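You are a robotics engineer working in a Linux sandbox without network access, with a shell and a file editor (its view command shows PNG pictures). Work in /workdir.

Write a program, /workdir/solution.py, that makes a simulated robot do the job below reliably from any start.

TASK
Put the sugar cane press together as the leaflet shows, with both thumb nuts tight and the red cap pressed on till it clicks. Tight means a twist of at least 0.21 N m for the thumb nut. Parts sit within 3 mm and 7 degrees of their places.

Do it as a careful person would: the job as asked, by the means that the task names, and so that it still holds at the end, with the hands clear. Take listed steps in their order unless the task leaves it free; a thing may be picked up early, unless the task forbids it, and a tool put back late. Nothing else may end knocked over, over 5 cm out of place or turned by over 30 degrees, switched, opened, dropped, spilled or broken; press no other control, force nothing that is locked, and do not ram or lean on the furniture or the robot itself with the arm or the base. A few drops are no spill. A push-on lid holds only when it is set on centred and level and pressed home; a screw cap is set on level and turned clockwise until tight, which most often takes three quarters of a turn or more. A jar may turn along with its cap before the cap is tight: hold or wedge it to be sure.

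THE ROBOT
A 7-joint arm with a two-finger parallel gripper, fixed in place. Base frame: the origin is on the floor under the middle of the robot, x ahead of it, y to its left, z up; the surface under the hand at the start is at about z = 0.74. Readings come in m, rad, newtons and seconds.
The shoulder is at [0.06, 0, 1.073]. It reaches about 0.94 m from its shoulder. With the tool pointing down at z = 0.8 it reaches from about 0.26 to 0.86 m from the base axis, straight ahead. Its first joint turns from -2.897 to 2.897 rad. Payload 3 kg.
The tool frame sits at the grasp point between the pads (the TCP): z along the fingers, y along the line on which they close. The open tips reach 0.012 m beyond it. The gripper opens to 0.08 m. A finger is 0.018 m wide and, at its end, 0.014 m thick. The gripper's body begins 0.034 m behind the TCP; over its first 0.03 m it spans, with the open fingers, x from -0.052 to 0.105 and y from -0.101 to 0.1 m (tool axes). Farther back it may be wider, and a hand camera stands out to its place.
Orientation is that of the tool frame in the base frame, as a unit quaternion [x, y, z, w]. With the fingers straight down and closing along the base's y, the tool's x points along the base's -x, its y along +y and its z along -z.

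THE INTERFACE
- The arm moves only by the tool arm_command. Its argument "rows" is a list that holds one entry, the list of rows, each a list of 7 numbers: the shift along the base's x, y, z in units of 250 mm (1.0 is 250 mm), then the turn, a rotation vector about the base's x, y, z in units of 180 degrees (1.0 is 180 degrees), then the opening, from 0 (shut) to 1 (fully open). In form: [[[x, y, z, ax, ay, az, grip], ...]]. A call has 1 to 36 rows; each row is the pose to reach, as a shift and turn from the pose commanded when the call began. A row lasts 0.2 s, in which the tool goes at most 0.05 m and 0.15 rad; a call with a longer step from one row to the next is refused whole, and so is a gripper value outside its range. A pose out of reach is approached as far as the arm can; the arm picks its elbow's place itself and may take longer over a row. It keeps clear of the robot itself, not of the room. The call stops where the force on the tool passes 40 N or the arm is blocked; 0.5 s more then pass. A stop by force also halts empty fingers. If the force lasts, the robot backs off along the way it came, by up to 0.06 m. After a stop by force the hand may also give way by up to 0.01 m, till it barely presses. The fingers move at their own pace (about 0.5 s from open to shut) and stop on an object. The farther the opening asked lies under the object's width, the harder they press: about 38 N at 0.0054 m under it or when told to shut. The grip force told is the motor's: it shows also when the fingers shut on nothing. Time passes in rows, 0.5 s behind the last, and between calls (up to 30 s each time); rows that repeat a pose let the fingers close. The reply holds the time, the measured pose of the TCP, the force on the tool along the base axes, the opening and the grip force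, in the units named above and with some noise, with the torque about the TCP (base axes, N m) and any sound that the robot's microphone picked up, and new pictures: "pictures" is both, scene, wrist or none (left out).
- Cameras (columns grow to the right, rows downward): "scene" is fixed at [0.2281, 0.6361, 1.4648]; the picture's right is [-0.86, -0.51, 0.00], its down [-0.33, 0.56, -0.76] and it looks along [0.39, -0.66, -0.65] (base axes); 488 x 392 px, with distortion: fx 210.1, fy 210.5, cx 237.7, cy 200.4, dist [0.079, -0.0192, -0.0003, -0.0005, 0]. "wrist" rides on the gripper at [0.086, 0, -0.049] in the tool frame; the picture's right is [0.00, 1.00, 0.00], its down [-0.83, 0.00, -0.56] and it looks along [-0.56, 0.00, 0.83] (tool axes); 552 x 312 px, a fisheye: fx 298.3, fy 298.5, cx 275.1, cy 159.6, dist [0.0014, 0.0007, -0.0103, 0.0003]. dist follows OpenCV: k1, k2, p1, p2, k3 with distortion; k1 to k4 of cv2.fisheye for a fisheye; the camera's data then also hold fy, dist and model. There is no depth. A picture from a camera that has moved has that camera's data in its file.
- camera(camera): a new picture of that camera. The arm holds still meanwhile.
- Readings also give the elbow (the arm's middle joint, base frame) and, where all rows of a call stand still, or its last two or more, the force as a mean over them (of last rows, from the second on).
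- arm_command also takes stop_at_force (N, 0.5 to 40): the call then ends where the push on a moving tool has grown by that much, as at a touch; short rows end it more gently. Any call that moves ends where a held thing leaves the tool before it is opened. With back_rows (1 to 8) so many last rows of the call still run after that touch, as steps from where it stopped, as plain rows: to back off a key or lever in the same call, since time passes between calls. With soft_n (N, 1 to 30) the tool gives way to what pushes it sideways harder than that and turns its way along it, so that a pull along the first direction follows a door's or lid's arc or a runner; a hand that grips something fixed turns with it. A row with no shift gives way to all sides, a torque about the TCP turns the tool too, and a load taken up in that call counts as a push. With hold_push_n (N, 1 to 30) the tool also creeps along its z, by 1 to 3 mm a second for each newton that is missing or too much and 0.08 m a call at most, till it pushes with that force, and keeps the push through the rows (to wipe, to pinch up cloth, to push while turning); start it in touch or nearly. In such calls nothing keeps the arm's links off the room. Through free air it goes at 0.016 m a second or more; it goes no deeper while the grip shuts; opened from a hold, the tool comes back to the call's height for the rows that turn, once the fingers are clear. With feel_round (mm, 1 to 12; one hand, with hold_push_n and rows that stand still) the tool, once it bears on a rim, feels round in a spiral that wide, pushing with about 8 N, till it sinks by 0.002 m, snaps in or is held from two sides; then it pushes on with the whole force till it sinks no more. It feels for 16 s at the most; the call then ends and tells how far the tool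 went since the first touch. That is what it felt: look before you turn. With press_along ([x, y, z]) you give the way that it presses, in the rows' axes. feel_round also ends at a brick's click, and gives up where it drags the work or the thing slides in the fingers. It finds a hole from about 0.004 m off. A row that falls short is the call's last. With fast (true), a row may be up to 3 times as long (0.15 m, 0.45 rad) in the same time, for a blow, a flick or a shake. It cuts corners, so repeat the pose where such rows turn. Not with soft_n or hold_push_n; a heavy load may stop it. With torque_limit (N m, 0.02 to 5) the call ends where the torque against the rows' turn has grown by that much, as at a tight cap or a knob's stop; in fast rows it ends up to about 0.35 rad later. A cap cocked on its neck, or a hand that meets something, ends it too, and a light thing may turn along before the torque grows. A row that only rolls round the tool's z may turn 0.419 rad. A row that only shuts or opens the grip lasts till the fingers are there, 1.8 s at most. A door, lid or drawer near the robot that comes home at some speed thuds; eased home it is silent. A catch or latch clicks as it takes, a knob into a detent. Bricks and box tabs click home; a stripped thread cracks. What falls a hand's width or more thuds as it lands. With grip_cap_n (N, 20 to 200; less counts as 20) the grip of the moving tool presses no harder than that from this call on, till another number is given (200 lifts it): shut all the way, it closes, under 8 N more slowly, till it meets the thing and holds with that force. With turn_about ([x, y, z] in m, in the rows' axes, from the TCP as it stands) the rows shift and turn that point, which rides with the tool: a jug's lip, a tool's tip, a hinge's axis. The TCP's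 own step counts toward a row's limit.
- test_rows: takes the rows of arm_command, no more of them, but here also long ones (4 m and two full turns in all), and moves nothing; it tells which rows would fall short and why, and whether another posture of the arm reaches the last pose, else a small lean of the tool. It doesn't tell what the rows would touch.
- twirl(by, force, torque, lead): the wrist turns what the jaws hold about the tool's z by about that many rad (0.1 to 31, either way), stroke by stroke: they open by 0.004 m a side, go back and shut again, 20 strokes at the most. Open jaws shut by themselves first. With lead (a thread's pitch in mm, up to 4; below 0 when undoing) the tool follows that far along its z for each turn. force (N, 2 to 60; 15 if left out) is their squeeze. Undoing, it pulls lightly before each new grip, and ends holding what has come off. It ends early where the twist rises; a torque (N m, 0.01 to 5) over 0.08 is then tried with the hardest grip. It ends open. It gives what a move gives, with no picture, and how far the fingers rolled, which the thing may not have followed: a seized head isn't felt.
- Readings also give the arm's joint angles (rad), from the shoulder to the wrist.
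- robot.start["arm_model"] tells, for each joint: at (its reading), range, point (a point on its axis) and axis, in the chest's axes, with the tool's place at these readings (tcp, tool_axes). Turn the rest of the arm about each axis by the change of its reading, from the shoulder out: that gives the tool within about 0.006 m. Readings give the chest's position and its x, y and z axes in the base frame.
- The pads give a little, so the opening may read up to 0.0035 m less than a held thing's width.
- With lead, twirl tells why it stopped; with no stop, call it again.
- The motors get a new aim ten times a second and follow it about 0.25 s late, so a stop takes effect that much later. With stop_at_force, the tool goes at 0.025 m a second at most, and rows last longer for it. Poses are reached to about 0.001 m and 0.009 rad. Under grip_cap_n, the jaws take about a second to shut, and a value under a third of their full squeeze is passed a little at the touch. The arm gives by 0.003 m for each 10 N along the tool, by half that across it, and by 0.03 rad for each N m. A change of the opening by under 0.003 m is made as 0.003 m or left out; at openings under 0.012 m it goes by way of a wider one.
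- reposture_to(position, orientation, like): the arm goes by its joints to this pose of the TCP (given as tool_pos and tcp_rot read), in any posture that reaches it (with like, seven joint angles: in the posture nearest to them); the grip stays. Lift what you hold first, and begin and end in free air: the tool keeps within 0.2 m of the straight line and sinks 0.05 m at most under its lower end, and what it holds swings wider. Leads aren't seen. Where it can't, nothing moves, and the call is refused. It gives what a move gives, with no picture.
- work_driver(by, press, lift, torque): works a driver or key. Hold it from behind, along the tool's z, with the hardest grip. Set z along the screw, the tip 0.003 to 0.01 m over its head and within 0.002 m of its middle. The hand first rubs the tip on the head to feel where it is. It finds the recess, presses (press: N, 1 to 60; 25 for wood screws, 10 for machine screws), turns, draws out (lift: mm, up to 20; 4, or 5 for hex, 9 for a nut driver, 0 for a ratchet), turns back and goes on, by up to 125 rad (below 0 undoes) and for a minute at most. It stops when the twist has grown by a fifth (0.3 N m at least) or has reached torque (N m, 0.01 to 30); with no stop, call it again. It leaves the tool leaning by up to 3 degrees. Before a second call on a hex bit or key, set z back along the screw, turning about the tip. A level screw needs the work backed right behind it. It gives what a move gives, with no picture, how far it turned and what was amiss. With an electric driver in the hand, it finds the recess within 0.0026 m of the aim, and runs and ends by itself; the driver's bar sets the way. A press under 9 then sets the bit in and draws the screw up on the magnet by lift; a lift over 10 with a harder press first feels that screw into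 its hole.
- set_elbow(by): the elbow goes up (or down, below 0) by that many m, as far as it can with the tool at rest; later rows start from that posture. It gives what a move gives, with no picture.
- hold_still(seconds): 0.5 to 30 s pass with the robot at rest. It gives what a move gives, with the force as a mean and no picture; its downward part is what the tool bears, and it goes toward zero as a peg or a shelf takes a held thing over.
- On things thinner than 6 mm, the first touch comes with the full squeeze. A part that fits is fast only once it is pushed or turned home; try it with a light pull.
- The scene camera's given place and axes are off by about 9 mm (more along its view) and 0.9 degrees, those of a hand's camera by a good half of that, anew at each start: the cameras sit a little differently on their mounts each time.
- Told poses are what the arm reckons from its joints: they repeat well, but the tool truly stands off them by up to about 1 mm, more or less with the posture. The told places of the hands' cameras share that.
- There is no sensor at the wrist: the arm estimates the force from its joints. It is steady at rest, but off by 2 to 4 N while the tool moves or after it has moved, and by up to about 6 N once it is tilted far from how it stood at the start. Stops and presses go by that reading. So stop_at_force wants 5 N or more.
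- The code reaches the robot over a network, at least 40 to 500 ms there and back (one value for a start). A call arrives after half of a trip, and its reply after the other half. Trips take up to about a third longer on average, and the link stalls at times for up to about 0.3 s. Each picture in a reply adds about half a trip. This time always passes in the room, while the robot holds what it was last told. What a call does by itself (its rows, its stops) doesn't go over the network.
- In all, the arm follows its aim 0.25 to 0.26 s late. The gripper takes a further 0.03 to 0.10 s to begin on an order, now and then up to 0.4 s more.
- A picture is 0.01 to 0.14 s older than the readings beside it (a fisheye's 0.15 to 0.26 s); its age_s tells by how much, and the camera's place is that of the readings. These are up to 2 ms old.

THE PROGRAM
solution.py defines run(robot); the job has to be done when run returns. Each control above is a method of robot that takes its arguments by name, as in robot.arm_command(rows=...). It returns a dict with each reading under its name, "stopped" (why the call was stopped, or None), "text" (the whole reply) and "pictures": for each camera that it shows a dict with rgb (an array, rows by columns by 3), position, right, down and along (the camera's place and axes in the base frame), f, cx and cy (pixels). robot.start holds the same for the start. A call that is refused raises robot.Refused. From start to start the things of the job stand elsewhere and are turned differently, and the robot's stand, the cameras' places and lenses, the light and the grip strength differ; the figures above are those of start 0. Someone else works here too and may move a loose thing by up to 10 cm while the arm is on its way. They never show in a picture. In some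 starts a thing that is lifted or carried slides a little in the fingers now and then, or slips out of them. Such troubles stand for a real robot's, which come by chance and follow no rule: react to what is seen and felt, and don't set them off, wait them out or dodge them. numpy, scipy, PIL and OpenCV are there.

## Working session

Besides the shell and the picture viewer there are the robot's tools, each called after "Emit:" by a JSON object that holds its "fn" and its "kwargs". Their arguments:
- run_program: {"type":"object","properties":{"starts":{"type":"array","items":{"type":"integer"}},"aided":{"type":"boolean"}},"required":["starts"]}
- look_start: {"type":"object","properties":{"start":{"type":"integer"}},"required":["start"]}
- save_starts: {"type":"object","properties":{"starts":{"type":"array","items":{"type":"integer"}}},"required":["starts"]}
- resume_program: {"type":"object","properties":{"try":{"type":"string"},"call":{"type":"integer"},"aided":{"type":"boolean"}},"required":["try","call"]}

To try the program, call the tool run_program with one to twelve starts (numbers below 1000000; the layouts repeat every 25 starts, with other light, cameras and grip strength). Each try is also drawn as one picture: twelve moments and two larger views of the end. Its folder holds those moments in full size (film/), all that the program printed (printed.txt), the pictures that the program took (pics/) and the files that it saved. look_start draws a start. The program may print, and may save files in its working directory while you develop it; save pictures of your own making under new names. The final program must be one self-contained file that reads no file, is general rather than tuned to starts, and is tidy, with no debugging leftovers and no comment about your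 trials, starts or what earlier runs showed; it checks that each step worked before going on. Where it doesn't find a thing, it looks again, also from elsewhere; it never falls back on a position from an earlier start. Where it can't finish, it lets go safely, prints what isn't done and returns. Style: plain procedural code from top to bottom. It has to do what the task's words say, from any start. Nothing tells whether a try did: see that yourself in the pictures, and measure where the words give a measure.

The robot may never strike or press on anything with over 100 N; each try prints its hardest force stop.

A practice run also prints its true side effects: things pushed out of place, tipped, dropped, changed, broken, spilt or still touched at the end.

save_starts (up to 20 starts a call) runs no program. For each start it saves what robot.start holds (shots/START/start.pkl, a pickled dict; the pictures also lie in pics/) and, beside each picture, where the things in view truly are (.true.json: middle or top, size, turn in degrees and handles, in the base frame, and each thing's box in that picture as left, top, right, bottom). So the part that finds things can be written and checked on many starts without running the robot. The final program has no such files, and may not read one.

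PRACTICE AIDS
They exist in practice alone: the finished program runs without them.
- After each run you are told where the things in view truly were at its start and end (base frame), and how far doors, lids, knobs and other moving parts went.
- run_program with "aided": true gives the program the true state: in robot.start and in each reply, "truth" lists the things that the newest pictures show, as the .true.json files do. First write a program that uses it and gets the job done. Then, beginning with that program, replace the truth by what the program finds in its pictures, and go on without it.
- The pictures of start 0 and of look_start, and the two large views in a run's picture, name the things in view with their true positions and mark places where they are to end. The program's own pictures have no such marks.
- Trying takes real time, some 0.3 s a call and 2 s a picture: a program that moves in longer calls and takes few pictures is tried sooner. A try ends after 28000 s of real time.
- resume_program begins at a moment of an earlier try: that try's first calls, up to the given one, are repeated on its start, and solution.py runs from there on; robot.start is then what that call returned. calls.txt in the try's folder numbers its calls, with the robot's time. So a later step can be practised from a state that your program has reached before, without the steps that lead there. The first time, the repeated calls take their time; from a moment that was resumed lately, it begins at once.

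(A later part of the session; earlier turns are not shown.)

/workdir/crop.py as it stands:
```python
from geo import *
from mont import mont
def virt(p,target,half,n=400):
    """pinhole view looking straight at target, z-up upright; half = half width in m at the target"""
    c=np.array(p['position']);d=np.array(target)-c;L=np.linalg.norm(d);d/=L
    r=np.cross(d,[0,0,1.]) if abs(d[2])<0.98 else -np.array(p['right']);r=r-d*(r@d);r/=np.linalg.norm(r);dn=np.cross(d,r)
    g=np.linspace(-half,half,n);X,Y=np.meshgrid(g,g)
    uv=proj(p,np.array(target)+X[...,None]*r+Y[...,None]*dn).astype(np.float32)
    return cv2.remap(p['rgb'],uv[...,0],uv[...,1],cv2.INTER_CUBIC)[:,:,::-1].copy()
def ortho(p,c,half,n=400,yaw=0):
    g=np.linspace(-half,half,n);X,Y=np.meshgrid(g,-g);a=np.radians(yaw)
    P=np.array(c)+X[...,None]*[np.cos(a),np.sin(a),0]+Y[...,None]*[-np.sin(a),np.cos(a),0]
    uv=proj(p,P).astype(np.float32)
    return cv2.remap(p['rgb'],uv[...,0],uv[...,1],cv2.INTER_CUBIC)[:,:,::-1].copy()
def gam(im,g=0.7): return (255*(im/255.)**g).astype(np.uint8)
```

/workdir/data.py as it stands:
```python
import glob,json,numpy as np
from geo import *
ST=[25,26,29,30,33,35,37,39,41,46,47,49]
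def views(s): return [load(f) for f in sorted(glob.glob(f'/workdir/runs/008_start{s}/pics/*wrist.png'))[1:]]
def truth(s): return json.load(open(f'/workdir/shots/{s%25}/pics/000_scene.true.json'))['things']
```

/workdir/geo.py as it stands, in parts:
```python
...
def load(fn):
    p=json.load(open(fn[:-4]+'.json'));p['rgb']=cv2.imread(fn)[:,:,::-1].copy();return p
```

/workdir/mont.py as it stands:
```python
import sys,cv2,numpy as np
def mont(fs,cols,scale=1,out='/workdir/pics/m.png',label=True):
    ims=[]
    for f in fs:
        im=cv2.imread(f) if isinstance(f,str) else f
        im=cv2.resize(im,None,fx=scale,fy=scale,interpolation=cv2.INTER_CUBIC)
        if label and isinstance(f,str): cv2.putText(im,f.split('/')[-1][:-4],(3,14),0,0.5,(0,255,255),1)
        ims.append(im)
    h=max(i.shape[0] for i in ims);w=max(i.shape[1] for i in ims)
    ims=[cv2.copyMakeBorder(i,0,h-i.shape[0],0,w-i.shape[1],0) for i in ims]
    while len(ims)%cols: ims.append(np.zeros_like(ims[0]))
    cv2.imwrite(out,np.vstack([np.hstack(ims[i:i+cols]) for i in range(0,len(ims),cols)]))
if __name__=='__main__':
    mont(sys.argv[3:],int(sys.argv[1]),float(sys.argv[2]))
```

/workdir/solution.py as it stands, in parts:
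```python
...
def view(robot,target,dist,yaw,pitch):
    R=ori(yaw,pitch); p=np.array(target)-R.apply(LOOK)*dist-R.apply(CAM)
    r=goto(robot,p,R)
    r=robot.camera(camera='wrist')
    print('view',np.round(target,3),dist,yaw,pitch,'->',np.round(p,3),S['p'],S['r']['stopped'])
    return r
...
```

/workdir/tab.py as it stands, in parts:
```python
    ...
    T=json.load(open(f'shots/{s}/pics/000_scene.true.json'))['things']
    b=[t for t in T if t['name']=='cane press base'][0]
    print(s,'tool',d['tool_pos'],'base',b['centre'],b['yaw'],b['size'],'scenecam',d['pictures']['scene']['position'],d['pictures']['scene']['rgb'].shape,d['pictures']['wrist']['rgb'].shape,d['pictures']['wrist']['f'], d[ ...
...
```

View /workdir/pics/m.png

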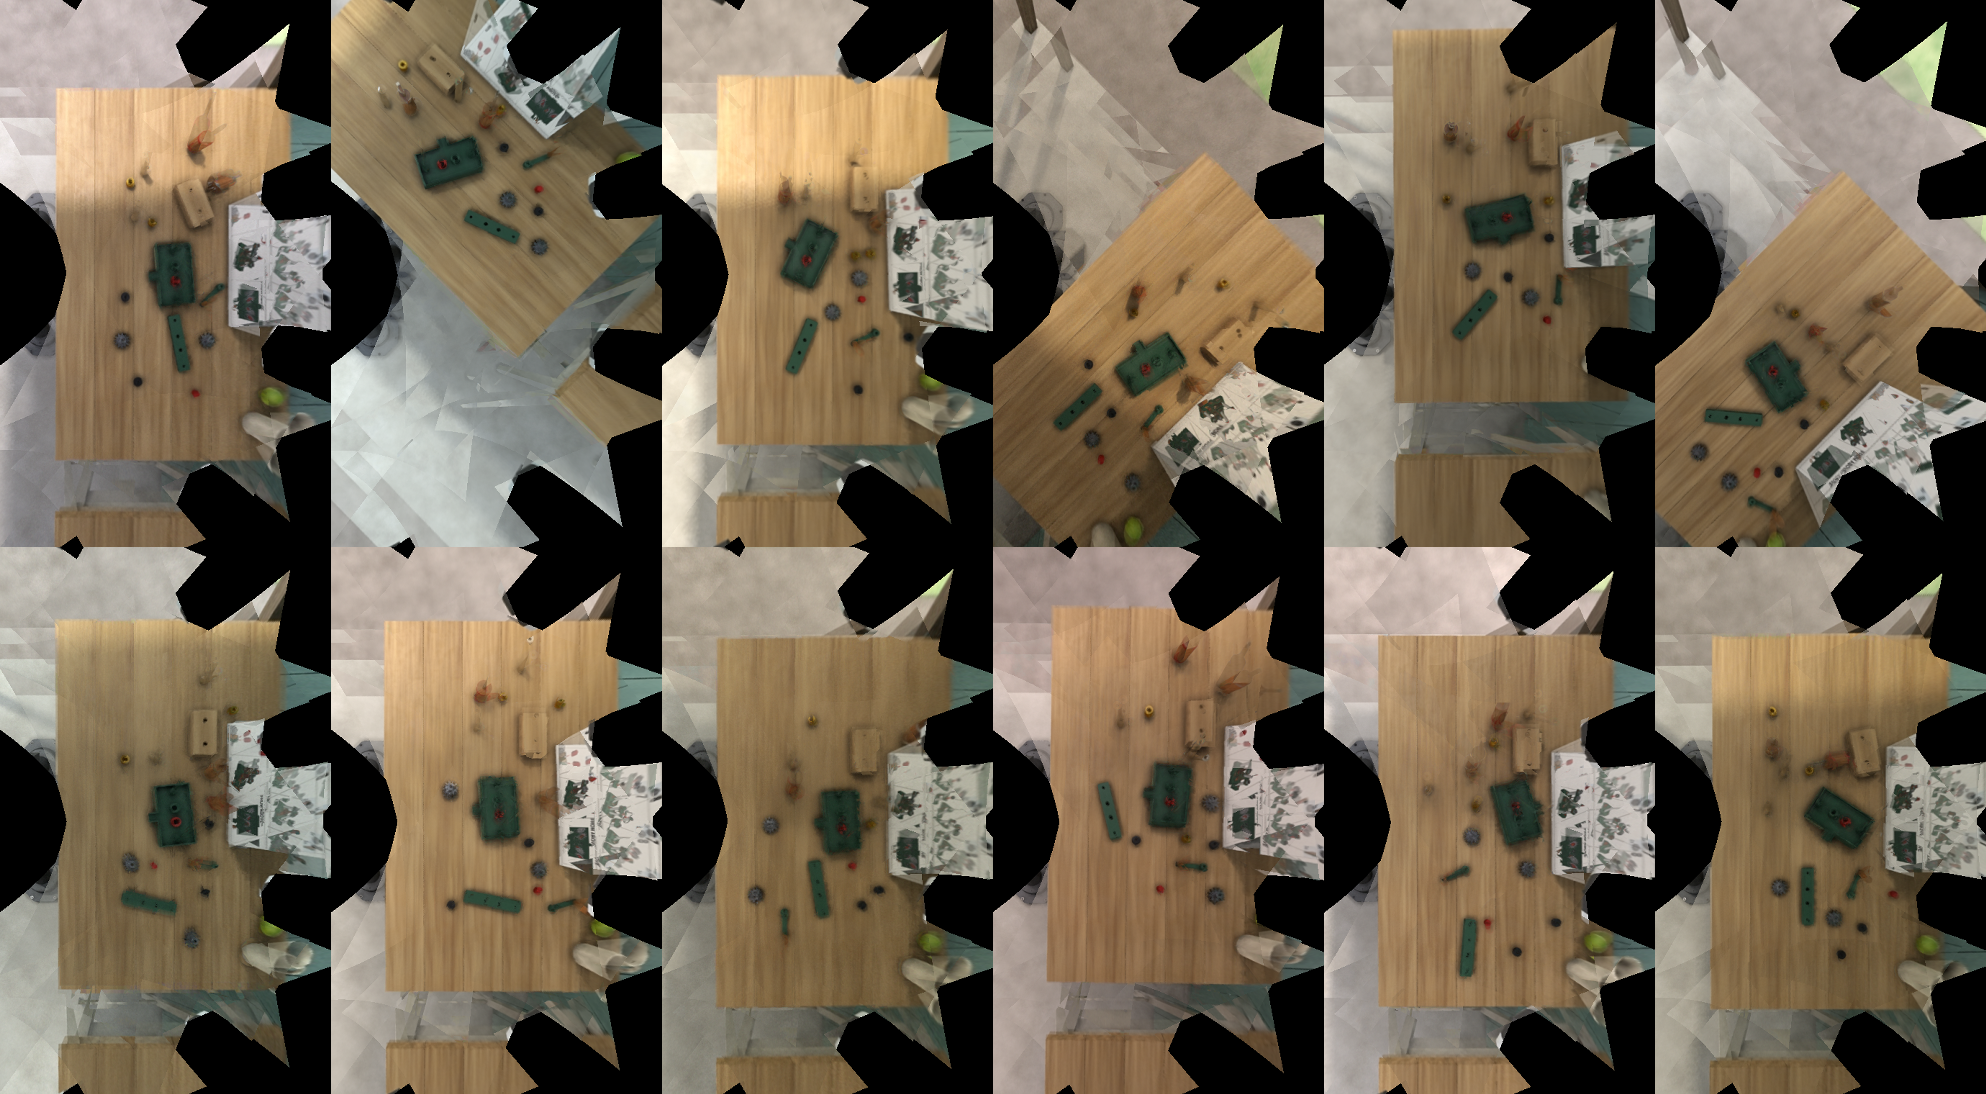

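```bash
mkdir -p /workdir/src; cd /workdir; cat > src/a_head.py <<'E'
"""Assembles the sugar cane press as its leaflet shows.

The hand camera is calibrated on the press base, the bench is surveyed, and each part is
then looked at closely, picked up, measured in the hand and set in its place by touch.
Lengths are in metres unless a table says millimetres; a pose is a 4 x 4 matrix.
"""
import cv2
import numpy as np
from scipy.optimize import least_squares
from scipy.spatial.transform import Rotation

MM = 0.001
DEG = np.pi / 180
TABLE = 0.74
UP = np.array([0.0, 0.0, 1.0])

state = {}


# ---------------------------------------------------------------- poses

def pose_of(x=0.0, y=0.0, z=0.0, yaw=0.0):
    c, s = np.cos(yaw), np.sin(yaw)
    return np.array([[c, -s, 0, x], [s, c, 0, y], [0, 0, 1, z], [0, 0, 0, 1.0]])


def turned(vector):
    pose = np.eye(4)
    pose[:3, :3] = Rotation.from_rotvec(vector).as_matrix()
    return pose


def shifted(pose, by):
    return pose_of(*by) @ pose


def inverse(pose):
    return np.linalg.inv(pose)


def carry(pose, points):
    return np.asarray(points) @ pose[:3, :3].T + pose[:3, 3]


def yaw_of(pose):
    return np.arctan2(pose[1, 0], pose[0, 0])


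def azimuth(point):
    return np.arctan2(point[1], point[0])


def wrap(angle, period=2 * np.pi):
    return (angle + period / 2) % period - period / 2


def gap(a, b):
    """Level distance between two poses."""
    return np.linalg.norm(a[:2, 3] - b[:2, 3])


def turn_between(a, b):
    return Rotation.from_matrix(b[:3, :3] @ a[:3, :3].T).as_rotvec()

E
cat > src/b_shapes.py <<'E'

# ---------------------------------------------------------------- shapes (millimetres)
# A solid is (x, y, half x, half y, bottom, top); a half y of 0 makes it round.
# An edge is an array of points with their directions. Each part stands on its origin.

def ring(radius, z, x=0.0):
    a = np.linspace(0, 2 * np.pi, int(np.clip(radius * 4, 20, 60)), endpoint=False)
    return np.c_[x + radius * np.cos(a), radius * np.sin(a), z + 0 * a, -np.sin(a), np.cos(a), 0 * a]


def line(a, b, step=3.0):
    a, b = np.array(a, float), np.array(b, float)
    length = np.linalg.norm(b - a)
    count = max(2, int(length / step))
    along = (np.arange(count)[:, None] + 1) / (count + 1)
    return np.c_[a + (b - a) * along, np.tile((b - a) / length, (count, 1))]


def frame(half_x, half_y, z, step=3.0):
    corners = [(half_x, half_y, z), (-half_x, half_y, z), (-half_x, -half_y, z), (half_x, -half_y, z)]
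    return np.vstack([line(corners[i - 1], corners[i], step) for i in range(4)])


def posts(half_x, half_y, bottom, top, step=2.0):
    return np.vstack([line((i * half_x, j * half_y, bottom), (i * half_x, j * half_y, top), step)
                      for i in (-1, 1) for j in (-1, 1)])


def teeth(z):
    flanks = [line((20.5, side * 2.7, z), (27.3, side * 1.5, z), 1.3) for side in (-1, 1)]
    flanks = np.vstack(flanks + [line((27.5, -1.2, z), (27.5, 1.2, z))])
    turns = [pose_of(yaw=30 * k * DEG) for k in range(12)]
    return np.vstack([np.c_[carry(t, flanks[:, :3]), carry(t, flanks[:, 3:])] for t in turns])


def shape(solids, edges=(), outlined=()):
    """Outlined lists the round solids whose sides give edges to fit."""
    solids = np.array(solids, float) * MM
    edges = np.vstack([np.zeros((0, 6)), *edges]) * [MM, MM, MM, 1, 1, 1]
    return {"solids": solids, "edges": edges, "outlined": solids[list(outlined)],
            "height": solids[:, 5].max()}


def roller_shape(square_top, top):
    solids = [(0, 0, 5.5, 0, 0, 16), (0, 0, 22, 0, 16, 76), (0, 0, 5.5, 0, 76, 93),
              (0, 0, 4, 4, 93, square_top), (0, 0, 3.6, 0, square_top, top)]
    edges = [ring(22, z) for z in (16, 22, 70, 76)]
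    edges += [ring(5.5, 0), posts(4, 4, 94, square_top - 1), frame(4, 4, square_top, 1.2)]
    return shape(solids, edges, (0, 1, 4) if top > square_top else (0, 1))


SOCKET_X, STUD_X = 24, 80
RIM = 25
SHAPES = {
    "base": shape(
        [(0, 0, 105, 60, 0, 14), (0, 58, 105, 2, 0, RIM), (0, -58, 105, 2, 0, RIM), (0, -74, 16, 14, 0, RIM)]
        + [solid for side in (-1, 1) for solid in (
            (side * 103, 0, 2, 60, 0, RIM), (side * SOCKET_X, 0, 16, 0, 0, RIM),
            (side * STUD_X, 0, 12, 0, 0, 27), (side * STUD_X, 0, 4, 0, 0, 134))],
        [edge[(np.abs(edge[:, 0]) > 19) | (edge[:, 1] > 0)]
         for edge in (frame(105, 60, RIM, 4), frame(100.7, 55.7, RIM, 4))]
        + [ring(radius, RIM, side * SOCKET_X) for side in (-1, 1) for radius in (16.1, 9.3)]),
    "bush": shape([(0, 0, 9, 0, 0, 9), (0, 0, 14, 0, 9, 21)],
                  [ring(14, 21), ring(14, 9), ring(6.9, 21), ring(9, 0)], [1]),
    "short roller": roller_shape(116, 116),
    "drive roller": roller_shape(130, 142),
    "sleeve": shape([(0, 0, 11, 0, 0, 72)], [ring(11, 72), ring(11, 72), ring(5.8, 72)], [0]),
    "plate": shape([(0, 0, 97, 20, 0, 12)],
                   [frame(97, 20, 12), frame(97, 20, 0)]
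                   + [ring(radius, 12, side * x) for side in (-1, 1)
                      for radius, x in ((6.4, SOCKET_X), (4.8, STUD_X))]),
    "nut": shape([(0, 0, 14.6, 0, 0, 15)], [ring(14.4, 15), ring(4.1, 15), ring(14.4, 0)], [0]),
    "gear": shape([(0, 0, 20, 0, 0, 12), (0, 0, 12, 0, 12, 24)],
                  [teeth(12), ring(12, 24), frame(4.4, 4.4, 24, 0.8)], [1]),
    "crank": shape([(0, 0, 12, 0, 0, 14), (45, 0, 45, 8, 0, 7), (85, 0, 9, 0, 7, 62)],
                   [ring(12, 14), frame(4.4, 4.4, 14, 0.8)]
                   + [line((13, y, z), (78, y, z)) for y in (-8, 8) for z in (0, 7)], [0]),
    "cap": shape([(0, 0, 11, 0, 0, 16)], [ring(11, 0), ring(10.4, 16.4)], [0]),
    "holder": shape([(0, 0, 75, 40, 0, 26)],
                    [frame(75, 40, 26), frame(75, 40, 0)] + [ring(6, 26, x) for x in (-40, 40)]),
}
FINGER = shape([(0, 7, 9.5, 7, -8, 12), (0, 13, 11, 13, -42, -8)])


def blocked(solids, points, eye, shrink):
    """Which of the points the solids hide from the eye, all in the solids' frame."""
    way = eye - points + 1e-12
    hidden = np.zeros(len(points), bool)
    for x, y, half_x, half_y, bottom, top in solids:
        offset = points - (x, y, (bottom + top) / 2)
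        half = np.array([half_x, half_y or half_x, (top - bottom) / 2]) - shrink
        a, b = (-half - offset) / way, (half - offset) / way
        enter, leave = np.minimum(a, b).max(1), np.maximum(a, b).min(1)
        if not half_y:
            square = (way[:, :2] ** 2).sum(1)
            middle = -(way[:, :2] * offset[:, :2]).sum(1) / square
            spread = middle ** 2 - ((offset[:, :2] ** 2).sum(1) - half[0] ** 2) / square
            root = np.sqrt(np.maximum(spread, 0))
            enter, leave = np.maximum(enter, middle - root), np.minimum(leave, middle + root)
        hidden |= (leave > np.maximum(enter, 0)) & (enter < 1) & (half[2] > 0)
    return hidden


def edges_seen(form, pose, eye, others):
    """The shape's edges, in its own frame, that the eye sees past it and the other things."""
    local = carry(inverse(pose), eye)
    edges = [form["edges"]]
    for x, y, radius, _, bottom, top in form["outlined"]:
        to_eye = local[:2] - (x, y)
        spread = np.arccos(min(1.0, radius / np.linalg.norm(to_eye)))
        for angle in azimuth(to_eye) + np.array([-spread, spread]):
            foot = (x + radius * np.cos(angle), y + radius * np.sin(angle))
            edges.append(line((*foot, bottom), (*foot, top), 2 * MM))
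    edges = np.vstack(edges)
    edges = edges[~blocked(form["solids"], edges[:, :3], local, 0.35 * MM)]
    for other, where in others:
        back = inverse(where)
        edges = edges[~blocked(other["solids"], carry(back @ pose, edges[:, :3]), carry(back, eye), -0.7 * MM)]
    return edges

E
cat > src/c_views.py <<'E'

# ---------------------------------------------------------------- pictures

def view_from(picture, tool, width):
    camera = np.eye(4)
    camera[:3] = np.array([picture[key] for key in ("right", "down", "along", "position")]).T
    camera[:3, :3] = Rotation.from_matrix(camera[:3, :3]).as_matrix()
    fingers = [(FINGER, tool @ pose_of(yaw=turn) @ pose_of(y=width / 2)) for turn in (0, np.pi)]
    return {"told": camera, "tool": tool, "fingers": fingers, "lens": np.array(picture["dist"]),
            "focal": np.array([picture["f"], picture["fy"]]), "centre": np.array([picture["cx"], picture["cy"]]),
            "rgb": cv2.GaussianBlur(picture["rgb"].astype(np.float32), (0, 0), 0.7)}


def camera_of(view, mount=None):
    mount = state["mount"] if mount is None else mount
    return view["told"] @ pose_of(*mount[:3]) @ turned(mount[3:])


def project(view, points, mount=None):
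    local = carry(inverse(camera_of(view, mount)), points)
    radius = np.hypot(local[..., 0], local[..., 1]) + 1e-12
    angle = np.minimum(np.arctan2(radius, local[..., 2]), 1.3)
    bent = angle * np.polyval([*view["lens"][3::-1], 1], angle ** 2)
    return local[..., :2] * (bent / radius)[..., None] * view["focal"] + view["centre"]


def unproject(view, pixel, z):
    """The point at height z that shows at the pixel."""
    flat = (np.asarray(pixel) - view["centre"]) / view["focal"]
    bent = angle = np.linalg.norm(flat) + 1e-12
    for _ in range(5):
        angle = bent / np.polyval([*view["lens"][3::-1], 1], angle ** 2)
    camera = camera_of(view)
    ray = camera[:3, :3] @ np.r_[flat / bent * np.sin(angle), np.cos(angle)]
    return camera[:3, 3] + ray * (z - camera[2, 3]) / min(ray[2], -1e-3)


def within(view, pixels, margin=3):
    size = np.array(view["rgb"].shape[1::-1])
    return ((pixels > margin) & (pixels < size - 1 - margin)).all(-1)


def sample(image, pixels, method=cv2.INTER_LINEAR):
    return cv2.remap(image, pixels.astype(np.float32), None, method, borderMode=cv2.BORDER_REPLICATE)


def match_edges(view, form, pose, reach, others=()):
    """Finds the picture's edge near each seen edge point, up to reach pixels across it."""
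    edges = edges_seen(form, pose, camera_of(view)[:3, 3], [*view["fingers"], *others])
    pixels = project(view, carry(pose, edges[:, :3]))
    along = project(view, carry(pose, edges[:, :3] + 1e-4 * edges[:, 3:])) - pixels
    along /= np.linalg.norm(along, axis=1)[:, None] + 1e-12
    inside = within(view, pixels)
    points, pixels, along = edges[inside, :3], pixels[inside], along[inside]
    across = along[:, ::-1] * (1, -1)
    if not len(points):
        return points, pixels, across, np.zeros(0)
    steps = np.arange(-reach - 1, reach + 1.01, 0.5)
    path = pixels[:, None] + steps[:, None] * across[:, None]
    profile = sum(sample(view["rgb"], path + k * along[:, None], cv2.INTER_CUBIC) for k in (-1, 0, 1)) / 3
    slope = np.linalg.norm(profile[:, 2:] - profile[:, :-2], axis=2)
    left, middle, right, steps = slope[:, :-2], slope[:, 1:-1], slope[:, 2:], steps[2:-2]
    peaks = np.sqrt(middle) * (middle >= left) * (middle >= right) * np.exp(-0.5 * (steps / reach) ** 2)
    best = np.arange(len(points)), peaks.argmax(1)
    left, middle, right = left[best], middle[best], right[best]
    offset = steps[best[1]] + 0.25 * (left - right) / np.minimum(left - 2 * middle + right, -1e-6)
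    weight = np.clip((middle - 3) / 9, 0, 1) * (peaks[best] > 0)
    return points, pixels + np.clip(offset, -reach, reach)[:, None] * across, across, weight


def misses(view, match, pose, mount=None):
    points, pixels, across, _ = match
    return ((project(view, carry(pose, points), mount) - pixels) * across).sum(1)


def fit(form, pose, views, slack, reaches=(4, 2.5, 1.5, 1.5), others=()):
    """Refines a pose on the pictures' edges; returns it with the share of edges that agree.

    Slack tells how far the pose may be off along and about its own axes; 0 holds an axis fixed.
    """
    slack = np.array(slack, float)
    free = np.flatnonzero(slack)

    def moved(values):
        step = np.zeros(6)
        step[free] = values * slack[free]
        return pose @ pose_of(*step[:3]) @ turned(step[3:])

    def errors(values):
        now = moved(values)
        return np.concatenate([misses(v, m, now) * np.sqrt(m[3]) for v, m in zip(views, matches)] + [values * 0.5])

    values = np.zeros(len(free))
    for reach in reaches:
        matches = [match_edges(view, form, moved(values), reach, others) for view in views]
        values = least_squares(errors, values, loss="cauchy", f_scale=0.3 * reach, max_nfev=8).x
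    pose = moved(values)
    agree = np.concatenate([m[3] * (np.abs(misses(v, m, pose)) < 0.8) for v, m in zip(views, matches)])
    return pose, agree.sum() / (len(agree) + 10)


ON_TABLE = (10 * MM, 10 * MM, 0, 0, 0, 0.2)


# ---------------------------------------------------------------- the base and the camera's mount

def red_rings(view):
    """Pixels of the red patches that are about as large as the base's red socket."""
    red, green, blue = np.moveaxis(view["rgb"] + 4, -1, 0)
    mask = ((red / green > 1.5) & (red / green > 1.3 * green / blue)).astype(np.uint8)
    outlines, _ = cv2.findContours(mask, cv2.RETR_EXTERNAL, cv2.CHAIN_APPROX_NONE)
    found = []
    for outline in outlines:
        moments = cv2.moments(cv2.convexHull(outline))
        if moments["m00"] > 30:
            pixel = np.array([moments["m10"], moments["m01"]]) / moments["m00"]
            distance = np.linalg.norm(unproject(view, pixel, TABLE + RIM * MM) - view["told"][:3, 3])
            width = np.sqrt(moments["m00"] * 4 / np.pi) * distance / view["focal"][0]
            if 24 * MM < width < 42 * MM and within(view, pixel, 18 * MM * view["focal"][0] / distance):
                found.append(pixel)
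    return found


def spot_base(view):
    """The base's rough pose from one picture: a red socket in a green tray. Returns score, pose, pixel."""
    red, green, blue = np.moveaxis(view["rgb"] + 4, -1, 0)
    painted = ((green > 1.05 * red) & (green > 1.03 * blue)).astype(np.float32)
    inner, outer = [frame(105 + d, 60 + d, RIM - 5, 8)[:, :3] * MM for d in (-10, 14)]
    best = (0.0, None, None)
    for pixel in red_rings(view):
        socket = unproject(view, pixel, TABLE + (RIM - 2) * MM)
        for yaw in np.arange(0, 360, 3) * DEG:
            pose = pose_of(socket[0], socket[1], TABLE, yaw) @ pose_of(-SOCKET_X * MM)
            inside, outside = [project(view, carry(pose, points)) for points in (inner, outer)]
            score = ((sample(painted, inside[None])[0] * within(view, inside)).mean()
                     - sample(painted, outside[None]).mean())
            if score > best[0]:
                best = (score, pose, pixel)
    return best


def calibrate(views):
    """Finds how the hand camera sits on its mount, and the base's pose; None without enough sightings."""
    state["mount"] = np.zeros(6)
    sightings = [(view, *spot_base(view)) for view in views]
    sightings = [s for s in sightings if s[1] > 0.55]
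    if len(sightings) < 4:
        return None
    newest = sightings[-1][2]
    sightings = [s for s in sightings if gap(s[2], newest) < 0.05]
    views = [s[0] for s in sightings]
    usual = np.array([8 * MM] * 3 + [0.012] * 3)

    def socket_errors(x):
        socket = (x[6], x[7], TABLE + (RIM - 2) * MM)
        return np.concatenate([project(s[0], socket, x[:6]) - s[3] for s in sightings] + [x[:6] / usual])

    start = np.r_[np.zeros(6), carry(newest, (SOCKET_X * MM, 0, 0))[:2]]
    x = least_squares(socket_errors, start, x_scale=0.01, loss="soft_l1").x
    state["mount"] = x[:6]
    yaw = yaw_of(newest) + np.median([wrap(yaw_of(s[2]) - yaw_of(newest)) for s in sightings])
    base = pose_of(x[6], x[7], TABLE, yaw) @ pose_of(-SOCKET_X * MM)
    base, _ = fit(SHAPES["base"], base, views, ON_TABLE, (5, 3, 2))

    def edge_errors(x):
        pose = pose_of(*x[6:])
        return np.concatenate([misses(v, m, pose, x[:6]) * np.sqrt(m[3]) for v, m in zip(views, matches)]
                              + [x[:6] / usual, [(x[8] - TABLE) / MM]])

    x = np.r_[state["mount"], base[:3, 3], yaw_of(base)]
    for reach in (3, 3, 2, 2, 1.5, 1.5):
        matches = [match_edges(view, SHAPES["base"], pose_of(*x[6:]), reach) for view in views]
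        x = least_squares(edge_errors, x, x_scale=0.01, loss="cauchy", f_scale=0.3 * reach, max_nfev=10).x
        state["mount"] = x[:6]
    return pose_of(*x[6:])

E
cat > build.sh <<'E'
#!/bin/sh
cd /workdir; cat src/[a-z]_*.py > solution.py
E
chmod +x build.sh; ./build.sh
cat > off.py <<'E'
import sys,time,pickle,importlib
import solution as s
from solution import *
import data,geo
from mont import mont
from crop import gam
CAMT=np.eye(4);CAMT[:3]=np.array([[0,1,0],[-0.8269,0,-0.5623],[-0.5623,0,0.8269],[0.086,0,-0.049]]).T
def mkview(p,width=0.08):
    v=view_from(p,np.eye(4),width);tool=v['told']@inverse(CAMT);return view_from(p,tool,width)
NAME={'cane press base':'base','brass bush':'bush','spacer sleeve':'sleeve','gear wheel':'gear','top plate':'plate','thumb nut':'nut','spindle cap':'cap','roller holder':'holder'}
def tpose(t):
    k=NAME.get(t['name'],t['name']);y=t['yaw']*DEG;P=pose_of(*t['centre'][:2],TABLE,y)
    if k=='base': P=P@pose_of(y=.014)
    if k=='crank': P=P@pose_of(-.041)
    if t['tilt']: k='lying '+k
    return k,P
def draw(v,items,scale=3,half=None,others=()):
    im=cv2.resize(gam(np.clip(v['rgb'],0,255).astype(np.uint8))[:,:,::-1],None,fx=scale,fy=scale,interpolation=cv2.INTER_CUBIC);allp=[]
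    for form,pose in items:
        e=edges_seen(form,pose,camera_of(v)[:3,3],[*v['fingers'],*others]);u=project(v,carry(pose,e[:,:3]));allp.append(u)
        for q in u: cv2.circle(im,tuple(np.round((q+.5)*scale-.5).astype(int)),0,(0,255,255),1)
    if half:
        u=np.vstack(allp);c=(u.min(0)+u.max(0))/2*scale if len(u) else np.array([0.,0]);im=cv2.getRectSubPix(im,(2*half,2*half),tuple(map(float,c)))
    return im
E
cat > t1.py <<'E'
from off import *
out={}
for st in data.ST:
    V=[mkview(p) for p in data.views(st)];t0=time.time()
    state['mount']=np.zeros(6);sc=[round(float(spot_base(v)[0]),2) for v in V]
    b=calibrate(V);T=[tpose(t) for t in data.truth(st)];tb=T[0][1]
    per=[fit(SHAPES['base'],b,[v],ON_TABLE,(2,1.5)) for v in V[-4:]]
    print(st,np.round(state['mount']*1000,1),'d',np.round((b-tb)[:3,3]*1000,1),round(wrap(yaw_of(b)-yaw_of(tb))/DEG,2),'views',[(*np.round((p-b)[:2,3]*1000,1).tolist(),round(float(wrap(yaw_of(p)-yaw_of(b))/DEG),2),round(float(q),2)) for p,q in per],round(time.time()-t0,1))
    if st<30: print('   ',sc)
    out[st]=(state['mount'].copy(),b)
pickle.dump(out,open('cal.pkl','wb'))
E
python3 t1.py
```

```text
25 [-1.4  0.6 -1.1  3.2  3.3 -0.2] d [ 0.5 -0.4 -0.9] -0.39 views [(0.0, -0.0, 0.04, 0.72), (-0.4, 0.2, 0.11, 0.8), (0.4, -0.1, -0.01, 0.75), (-0.4, -0.1, -0.17, 0.82)] 2.2
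    [0.0, 0.64, 0.92, 0.78, 0.94, 0.79, 0.91, 0.54, 0.0, 0.88, 0.92, 0.82, 0.88]
26 [-3.8  4.7 -3.4 10.6  8.   2.2] d [ 0.  -0.2  1. ] -0.25 views [(0.1, -0.1, 0.08, 0.86), (-0.3, 0.0, 0.02, 0.86), (-0.1, 0.1, 0.02, 0.88), (-0.4, 0.4, 0.07, 0.85)] 1.8
    [0.58, 0.94, 0.67, 0.82, 0.0, 0.49, 0.0, 0.0, 0.0, 0.95, 0.71, 0.92, 0.5]
29 [-2.8  2.9 -4.6 -3.2  5.4  1.3] d [-0.6 -0.7 -0.3] -0.53 views [(-0.4, -0.4, 0.02, 0.76), (-0.1, 0.2, -0.09, 0.77), (0.1, 0.3, -0.08, 0.79), (0.2, -0.2, -0.09, 0.79)] 1.9
    [0.0, 0.94, 0.0, 0.93, 0.6, 0.95, 0.0, 0.74, 0.0, 0.91, 0.85, 0.83, 0.71]
30 [ 8.1 -3.   1.  14.   8.   0.8] d [ 0.8 -0.1  0.1] 0.16 views [(-0.2, -0.1, 0.15, 0.84), (0.3, 0.4, -0.01, 0.84), (0.2, -0.1, -0.0, 0.86), (-0.2, -0.1, -0.11, 0.86)] 2.1
33 [ 1.4 -0.8  1.4  0.3 -6.1  9.4] d [0.3 0.9 0.6] -0.39 views [(-0.4, -0.1, -0.12, 0.63), (-0.1, 0.2, 0.08, 0.84), (0.3, -0.1, 0.05, 0.8), (-0.2, -0.2, 0.09, 0.78)] 1.9
35 [-1.7 -1.   3.6  5.7  2.4 -0.2] d [-0.3 -1.1 -1.2] -0.51 views [(-0.4, 0.2, 0.12, 0.87), (0.4, 0.4, -0.11, 0.78), (0.1, -0.6, -0.16, 0.89), (-0.4, 0.2, 0.01, 0.81)] 2.0
37 [ -4.6  -0.9 -14.6   0.2  -5.7   1.1] d [ 1.3 -0.1  0.2] 0.06 views [(0.5, 0.5, 0.22, 0.86), (-0.3, -0.7, -0.21, 0.84), (-0.0, 0.2, 0.15, 0.87), (-0.3, -0.0, 0.04, 0.86)] 2.4
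39 [-6.2  5.8  1.8 -0.2  5.6 -1.8] d [-0.5 -0.3  2.1] -0.22 views [(-0.2, -0.1, -0.02, 0.84), (-0.1, 0.1, 0.01, 0.87), (0.2, -0.1, -0.16, 0.87), (-0.0, -0.1, -0.06, 0.81)] 2.1
41 [ 3.7  1.2  0.3 -5.   2.4 10.3] d [-1.4  0.6 -0.7] 0.19 views [(-0.2, 0.1, 0.01, 0.69), (-0.4, 0.4, 0.04, 0.67), (0.4, 0.3, -0.09, 0.81), (-0.2, -0.3, 0.05, 0.74)] 2.3
46 [ 2.1 -3.9  4.5  3.1 16.1 -8.5] d [-0.5 -0.6 -0.2] -0.07 views [(-0.0, 0.5, 0.25, 0.78), (0.3, -0.0, 0.17, 0.85), (-0.5, -0.5, -0.36, 0.76), (-0.2, 0.0, -0.13, 0.85)] 2.5
47 [-0.8 -0.7 11.2 -2.9  0.3  2.5] d [ 1.  -0.3 -8.2] -0.17 views [(0.2, 0.5, 0.1, 0.82), (0.2, -0.5, -0.03, 0.81), (-0.3, 0.1, -0.08, 0.85), (-0.1, -0.1, -0.06, 0.9)] 1.5
49 [-0.8 -4.9 -0.1  0.3  9.3  6.4] d [-0.5 -0.3 -2.2] -0.13 views [(-0.3, -0.1, 0.07, 0.84), (-0.1, 0.3, 0.08, 0.86), (0.1, -0.1, -0.29, 0.9), (0.1, -0.1, 0.03, 0.77)] 1.4
```

```bash
cd /workdir; python3 - <<'E'
import re
p='src/c_views.py';t=open(p).read()
t=t.replace('''        pose = pose_of(*x[6:])
        return np.concatenate([misses(v, m, pose, x[:6]) * np.sqrt(m[3]) for v, m in zip(views, matches)]
                              + [x[:6] / usual, [(x[8] - TABLE) / MM]])

    x = np.r_[state["mount"], base[:3, 3], yaw_of(base)]
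    for reach in (3, 3, 2, 2, 1.5, 1.5):
        matches = [match_edges(view, SHAPES["base"], pose_of(*x[6:]), reach) for view in views]
        x = least_squares(edge_errors, x, x_scale=0.01, loss="cauchy", f_scale=0.3 * reach, max_nfev=10).x
        state["mount"] = x[:6]
    return pose_of(*x[6:])
''','''        pose = pose_of(x[6], x[7], TABLE, x[8])
        return np.concatenate([misses(v, m, pose, x[:6]) * np.sqrt(m[3]) for v, m in zip(views, matches)]
                              + [x[:6] / usual])

    x = np.r_[state["mount"], base[:2, 3], yaw_of(base)]
    for reach in (3, 3, 3, 2, 2, 2, 1.5, 1.5):
        matches = [match_edges(view, SHAPES["base"], base, reach) for view in views]
        x = least_squares(edge_errors, x, x_scale=0.01, loss="cauchy", f_scale=0.3 * reach, max_nfev=10).x
        state["mount"], base = x[:6], pose_of(x[6], x[7], TABLE, x[8])
    return base
''')
open(p,'w').write(t)
E
./build.sh; python3 t1.py | cut -c1-170
cat > t2.py <<'E'
from off import *
cal=pickle.load(open('cal.pkl','rb'));D={}
LEAF={0:(.939,.03,-90),1:(.713,.685,-45),4:(.937,.086,-88),5:(.815,-.504,-135),8:(.973,.231,-89),10:(.747,-.587,-134),12:(.94,.119,-90),14:(.939,.056,-88),16:(.939,.03,-90),21:(.939,.13,-90),22:(.939,.03,-90),24:(.942,.049,-91)}
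HOLD={0:(.716,.244,-67),1:(.428,.704,-45),4:(.75,.295,-90),5:(.845,-.216,-135),8:(.8,.445,-90),10:(.774,-.287,-135),12:(.75,.295,-90),14:(.75,.295,-90),16:(.75,.245,-90),22:(.75,.245,-90),21:(.75,.345,-90),24:(.762,.239,-80)}
if __name__=='__main__':
  PR={'base':frame(50,35,14)[:,:3],'plate':frame(90,13,12)[:,:3],'crank':line((20,0,7),(60,0,7))[:,:3],'gear':ring(16,12)[:,:3],'nut':ring(10,15)[:,:3],'cap':ring(6,15)[:,:3],'bush':ring(10.5,21)[:,:3],'sleeve':ring(8.5,72)[:,:3],'short roller':ring(12,40)[:,:3],'drive roller':ring(12,40)[:,:3]}
  for st in data.ST:
    V=[mkview(p) for p in data.views(st)];state['mount'],b=cal[st]
    ring0=carry(b,frame(135,100,0)[:,:3]*MM)
    wood=np.median(np.vstack([sample(v['rgb'],project(v,ring0)[None])[0] for v in V[-4:]]),0);print(np.round(wood),end='')
    def add(k,P):
        for v in V:
            u=project(v,P);ok=within(v,u)&(u[:,1]<235)
            if ok.any():
                l=np.log((sample(v['rgb'],u[ok][None])[0]+4)/(wood+4));D.setdefault(k,[]).append(np.c_[l[:,0]-l[:,1],l[:,1]-l[:,2],l[:,1]])
    for k,P in map(tpose,data.truth(st)):
        if k in PR: add(k,carry(P,PR[k]*MM))
        if k=='crank': add('handle',carry(P,line((85,0,25),(85,0,50))[:,:3]*MM))
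        if k=='base': add('socket',carry(P,ring(12.5,25,24)[:,:3]*MM))
        if k in('nut','gear'): add('wood near',carry(P,ring(24 if k=='nut' else 38,0)[:,:3]*MM))
        if 'roller' in k and 'lying' not in k: add(k+' top',carry(P,ring(14,76)[:,:3]*MM))
    x,y,a=HOLD[st%25];add('holder',carry(pose_of(x,y,TABLE,a*DEG),frame(60,25,26)[:,:3]*MM))
    x,y,a=LEAF[st%25];L=pose_of(x,y,TABLE,a*DEG);add('leaf',carry(L,frame(150,30,130)[:,:3]*MM));add('wood far',carry(L,frame(500,100,0,10)[:,:3]*MM+[0,-.55,0]))
  print()
  for k,v in D.items():
    v=np.vstack(v);print(f'{k:18s}',*[np.round(np.percentile(v[:,i],[3,15,50,85,97]),2) for i in range(3)])
E
python3 t2.py
```

```text
25 [-1.4  1.3 -1.7  4.1  3.4 -0.4] d [ 0.5 -0.4  0. ] -0.38 views [(0.0, -0.0, 0.07, 0.7), (-0.4, 0.2, 0.14, 0.79), (0.4, -0.2, 0.01, 0.75), (-0.4, -0.1, -0.18, 0.8)] 1.9
    [0.0, 0.64, 0.92, 0.78, 0.94, 0.79, 0.91, 0.54, 0.0, 0.88, 0.92, 0.82, 0.88]
26 [-3.8  3.8 -2.5  9.4  7.9  2.6] d [-0.  -0.2  0. ] -0.26 views [(0.1, -0.1, 0.06, 0.86), (-0.3, 0.1, 0.04, 0.87), (-0.1, 0.1, 0.01, 0.89), (-0.3, 0.4, 0.08, 0.85)] 1.6
    [0.58, 0.94, 0.67, 0.82, 0.0, 0.49, 0.0, 0.0, 0.0, 0.95, 0.71, 0.92, 0.5]
29 [-2.8  3.2 -4.9 -2.8  5.4  1.2] d [-0.6 -0.7  0. ] -0.53 views [(-0.4, -0.4, 0.04, 0.75), (-0.1, 0.2, -0.09, 0.76), (0.1, 0.3, -0.09, 0.79), (0.2, -0.2, -0.07, 0.79)] 
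    [0.0, 0.94, 0.0, 0.93, 0.6, 0.95, 0.0, 0.74, 0.0, 0.91, 0.85, 0.83, 0.71]
30 [ 8.1 -3.1  1.1 13.9  8.   0.8] d [ 0.8 -0.1  0. ] 0.16 views [(-0.2, -0.1, 0.15, 0.85), (0.3, 0.4, -0.01, 0.84), (0.2, -0.1, 0.0, 0.87), (-0.2, -0.1, -0.12, 0.87)] 1.
33 [ 1.4 -1.3  1.8 -0.3 -6.1  9.4] d [0.3 0.9 0. ] -0.38 views [(-0.4, -0.2, -0.12, 0.64), (-0.1, 0.2, 0.08, 0.83), (0.3, -0.0, 0.05, 0.8), (-0.1, -0.2, 0.09, 0.78)] 1.7
35 [-1.5  0.1  2.7  7.7  2.   0. ] d [-0.3 -1.1  0. ] -0.54 views [(-0.4, 0.2, 0.15, 0.86), (0.5, 0.4, -0.15, 0.79), (0.0, -0.6, -0.13, 0.89), (-0.5, 0.3, -0.01, 0.79)] 1
37 [ -4.6  -1.1 -14.5  -0.   -5.7   1.1] d [ 1.3 -0.1  0. ] 0.06 views [(0.5, 0.5, 0.2, 0.86), (-0.3, -0.7, -0.22, 0.83), (0.0, 0.2, 0.15, 0.88), (-0.3, -0.0, 0.04, 0.86)
39 [-6.3  4.1  3.4 -2.4  6.  -2.1] d [-0.5 -0.3  0. ] -0.22 views [(-0.2, -0.1, -0.03, 0.83), (-0.1, 0.1, 0.02, 0.87), (0.3, 0.0, -0.18, 0.87), (0.0, -0.1, -0.04, 0.81)] 
41 [ 3.7  1.8 -0.3 -4.4  2.5 10.3] d [-1.3  0.6  0. ] 0.2 views [(-0.2, 0.1, 0.03, 0.69), (-0.5, 0.4, 0.12, 0.68), (0.4, 0.3, -0.08, 0.81), (-0.2, -0.3, 0.06, 0.73)] 1.6
46 [ 2.1 -3.7  4.4  3.3 16.1 -8.4] d [-0.5 -0.6  0. ] -0.07 views [(-0.0, 0.5, 0.24, 0.78), (0.3, -0.0, 0.16, 0.85), (-0.5, -0.5, -0.36, 0.76), (-0.2, 0.0, -0.13, 0.85)] 
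47 [-0.6  5.3  4.4  2.2 -0.2  2. ] d [ 1.  -0.3  0. ] -0.18 views [(0.2, 0.7, 0.19, 0.83), (0.2, -0.4, -0.03, 0.82), (-0.2, -0.1, 0.03, 0.86), (-0.2, -0.0, -0.06, 0.87)] 
49 [-0.8 -3.3 -1.9  1.7  9.5  5.7] d [-0.5 -0.3  0. ] -0.09 views [(-0.3, -0.1, 0.1, 0.85), (-0.1, 0.3, 0.07, 0.87), (0.2, -0.2, -0.26, 0.9), (0.1, -0.1, 0.02, 0.77)] 1.1
[120.  98.  73.][121. 106.  78.][130. 106.  73.][153. 116.  72.][108.  88.  62.][119.  97.  69.][111.  94.  66.][138. 110.  75.][108.  87.  57.][121.  93.  65.][119.  95.  69.][105.  85.  57.]
base               [-0.72 -0.66 -0.58 -0.5  -0.38] [-0.22 -0.19 -0.15 -0.11 -0.08] [-0.71 -0.57 -0.47 -0.36 -0.27]
socket             [0.49 0.65 0.83 1.01 1.14] [-0.34 -0.32 -0.28 -0.22 -0.17] [-1.26 -1.09 -0.87 -0.66 -0.52]
bush               [-0.1  -0.03  0.01  0.07  0.2 ] [0.2  0.39 0.58 0.84 1.11] [-0.89 -0.49 -0.15  0.61  0.74]
sleeve             [-0.3  -0.25 -0.19 -0.15 -0.09] [-0.37 -0.34 -0.3  -0.21 -0.14] [-0.3  -0.07  0.36  0.86  0.95]
gear               [-0.33 -0.28 -0.23 -0.2  -0.17] [-0.41 -0.38 -0.35 -0.3  -0.25] [-0.95 -0.64 -0.4  -0.13  0.23]
wood near          [-0.19 -0.03 -0.    0.02  0.03] [-0.26 -0.05  0.    0.04  0.06] [-1.05 -0.39 -0.11  0.04  0.15]
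drive roller       [0.12 0.18 0.23 0.35 0.68] [-0.07  0.1   0.23  0.31  0.38] [-1.16 -0.89 -0.54 -0.29 -0.1 ]
drive roller top   [-0.02  0.05  0.15  0.21  0.26] [-0.2  -0.14  0.07  0.19  0.25] [-0.71 -0.54 -0.33 -0.09  0.14]
plate              [-0.71 -0.68 -0.64 -0.54 -0.45] [-0.21 -0.16 -0.11 -0.09 -0.07] [-0.77 -0.45 -0.35 -0.25 -0.16]
crank              [-0.71 -0.68 -0.62 -0.53  0.13] [-0.17 -0.12 -0.09 -0.06  0.11] [-0.71 -0.62 -0.49 -0.32 -0.16]
handle             [-0.1   0.19  0.23  0.25  0.27] [-0.25  0.18  0.29  0.34  0.38] [-0.82 -0.57 -0.35 -0.22  0.09]
nut                [-0.31 -0.26 -0.2  -0.13 -0.07] [-0.41 -0.37 -0.31 -0.19 -0.09] [-1.53 -1.28 -1.12 -0.88 -0.41]
cap                [0.57 0.81 1.01 1.16 1.25] [-0.31 -0.26 -0.18 -0.08 -0.01] [-1.44 -1.23 -1.03 -0.82 -0.6 ]
holder             [-0.05 -0.03 -0.01  0.    0.02] [-0.06 -0.03 -0.    0.03  0.05] [0.03 0.1  0.2  0.3  0.43]
leaf               [-0.31 -0.26 -0.2  -0.18 -0.13] [-0.34 -0.31 -0.29 -0.25 -0.21] [-0.22  0.08  0.53  0.68  0.73]
wood far           [-0.49 -0.03 -0.01  0.02  0.04] [-0.16 -0.06 -0.01  0.03  0.06] [-0.61 -0.06  0.17  0.34  0.62]
short roller       [-0.01  0.1   0.2   0.24  0.26] [-0.14  0.03  0.22  0.3   0.35] [-1.06 -0.78 -0.47 -0.25 -0.02]
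short roller top   [-0.04  0.04  0.14  0.19  0.22] [-0.21 -0.14  0.07  0.16  0.22] [-0.76 -0.55 -0.38 -0.16 -0.02]
```

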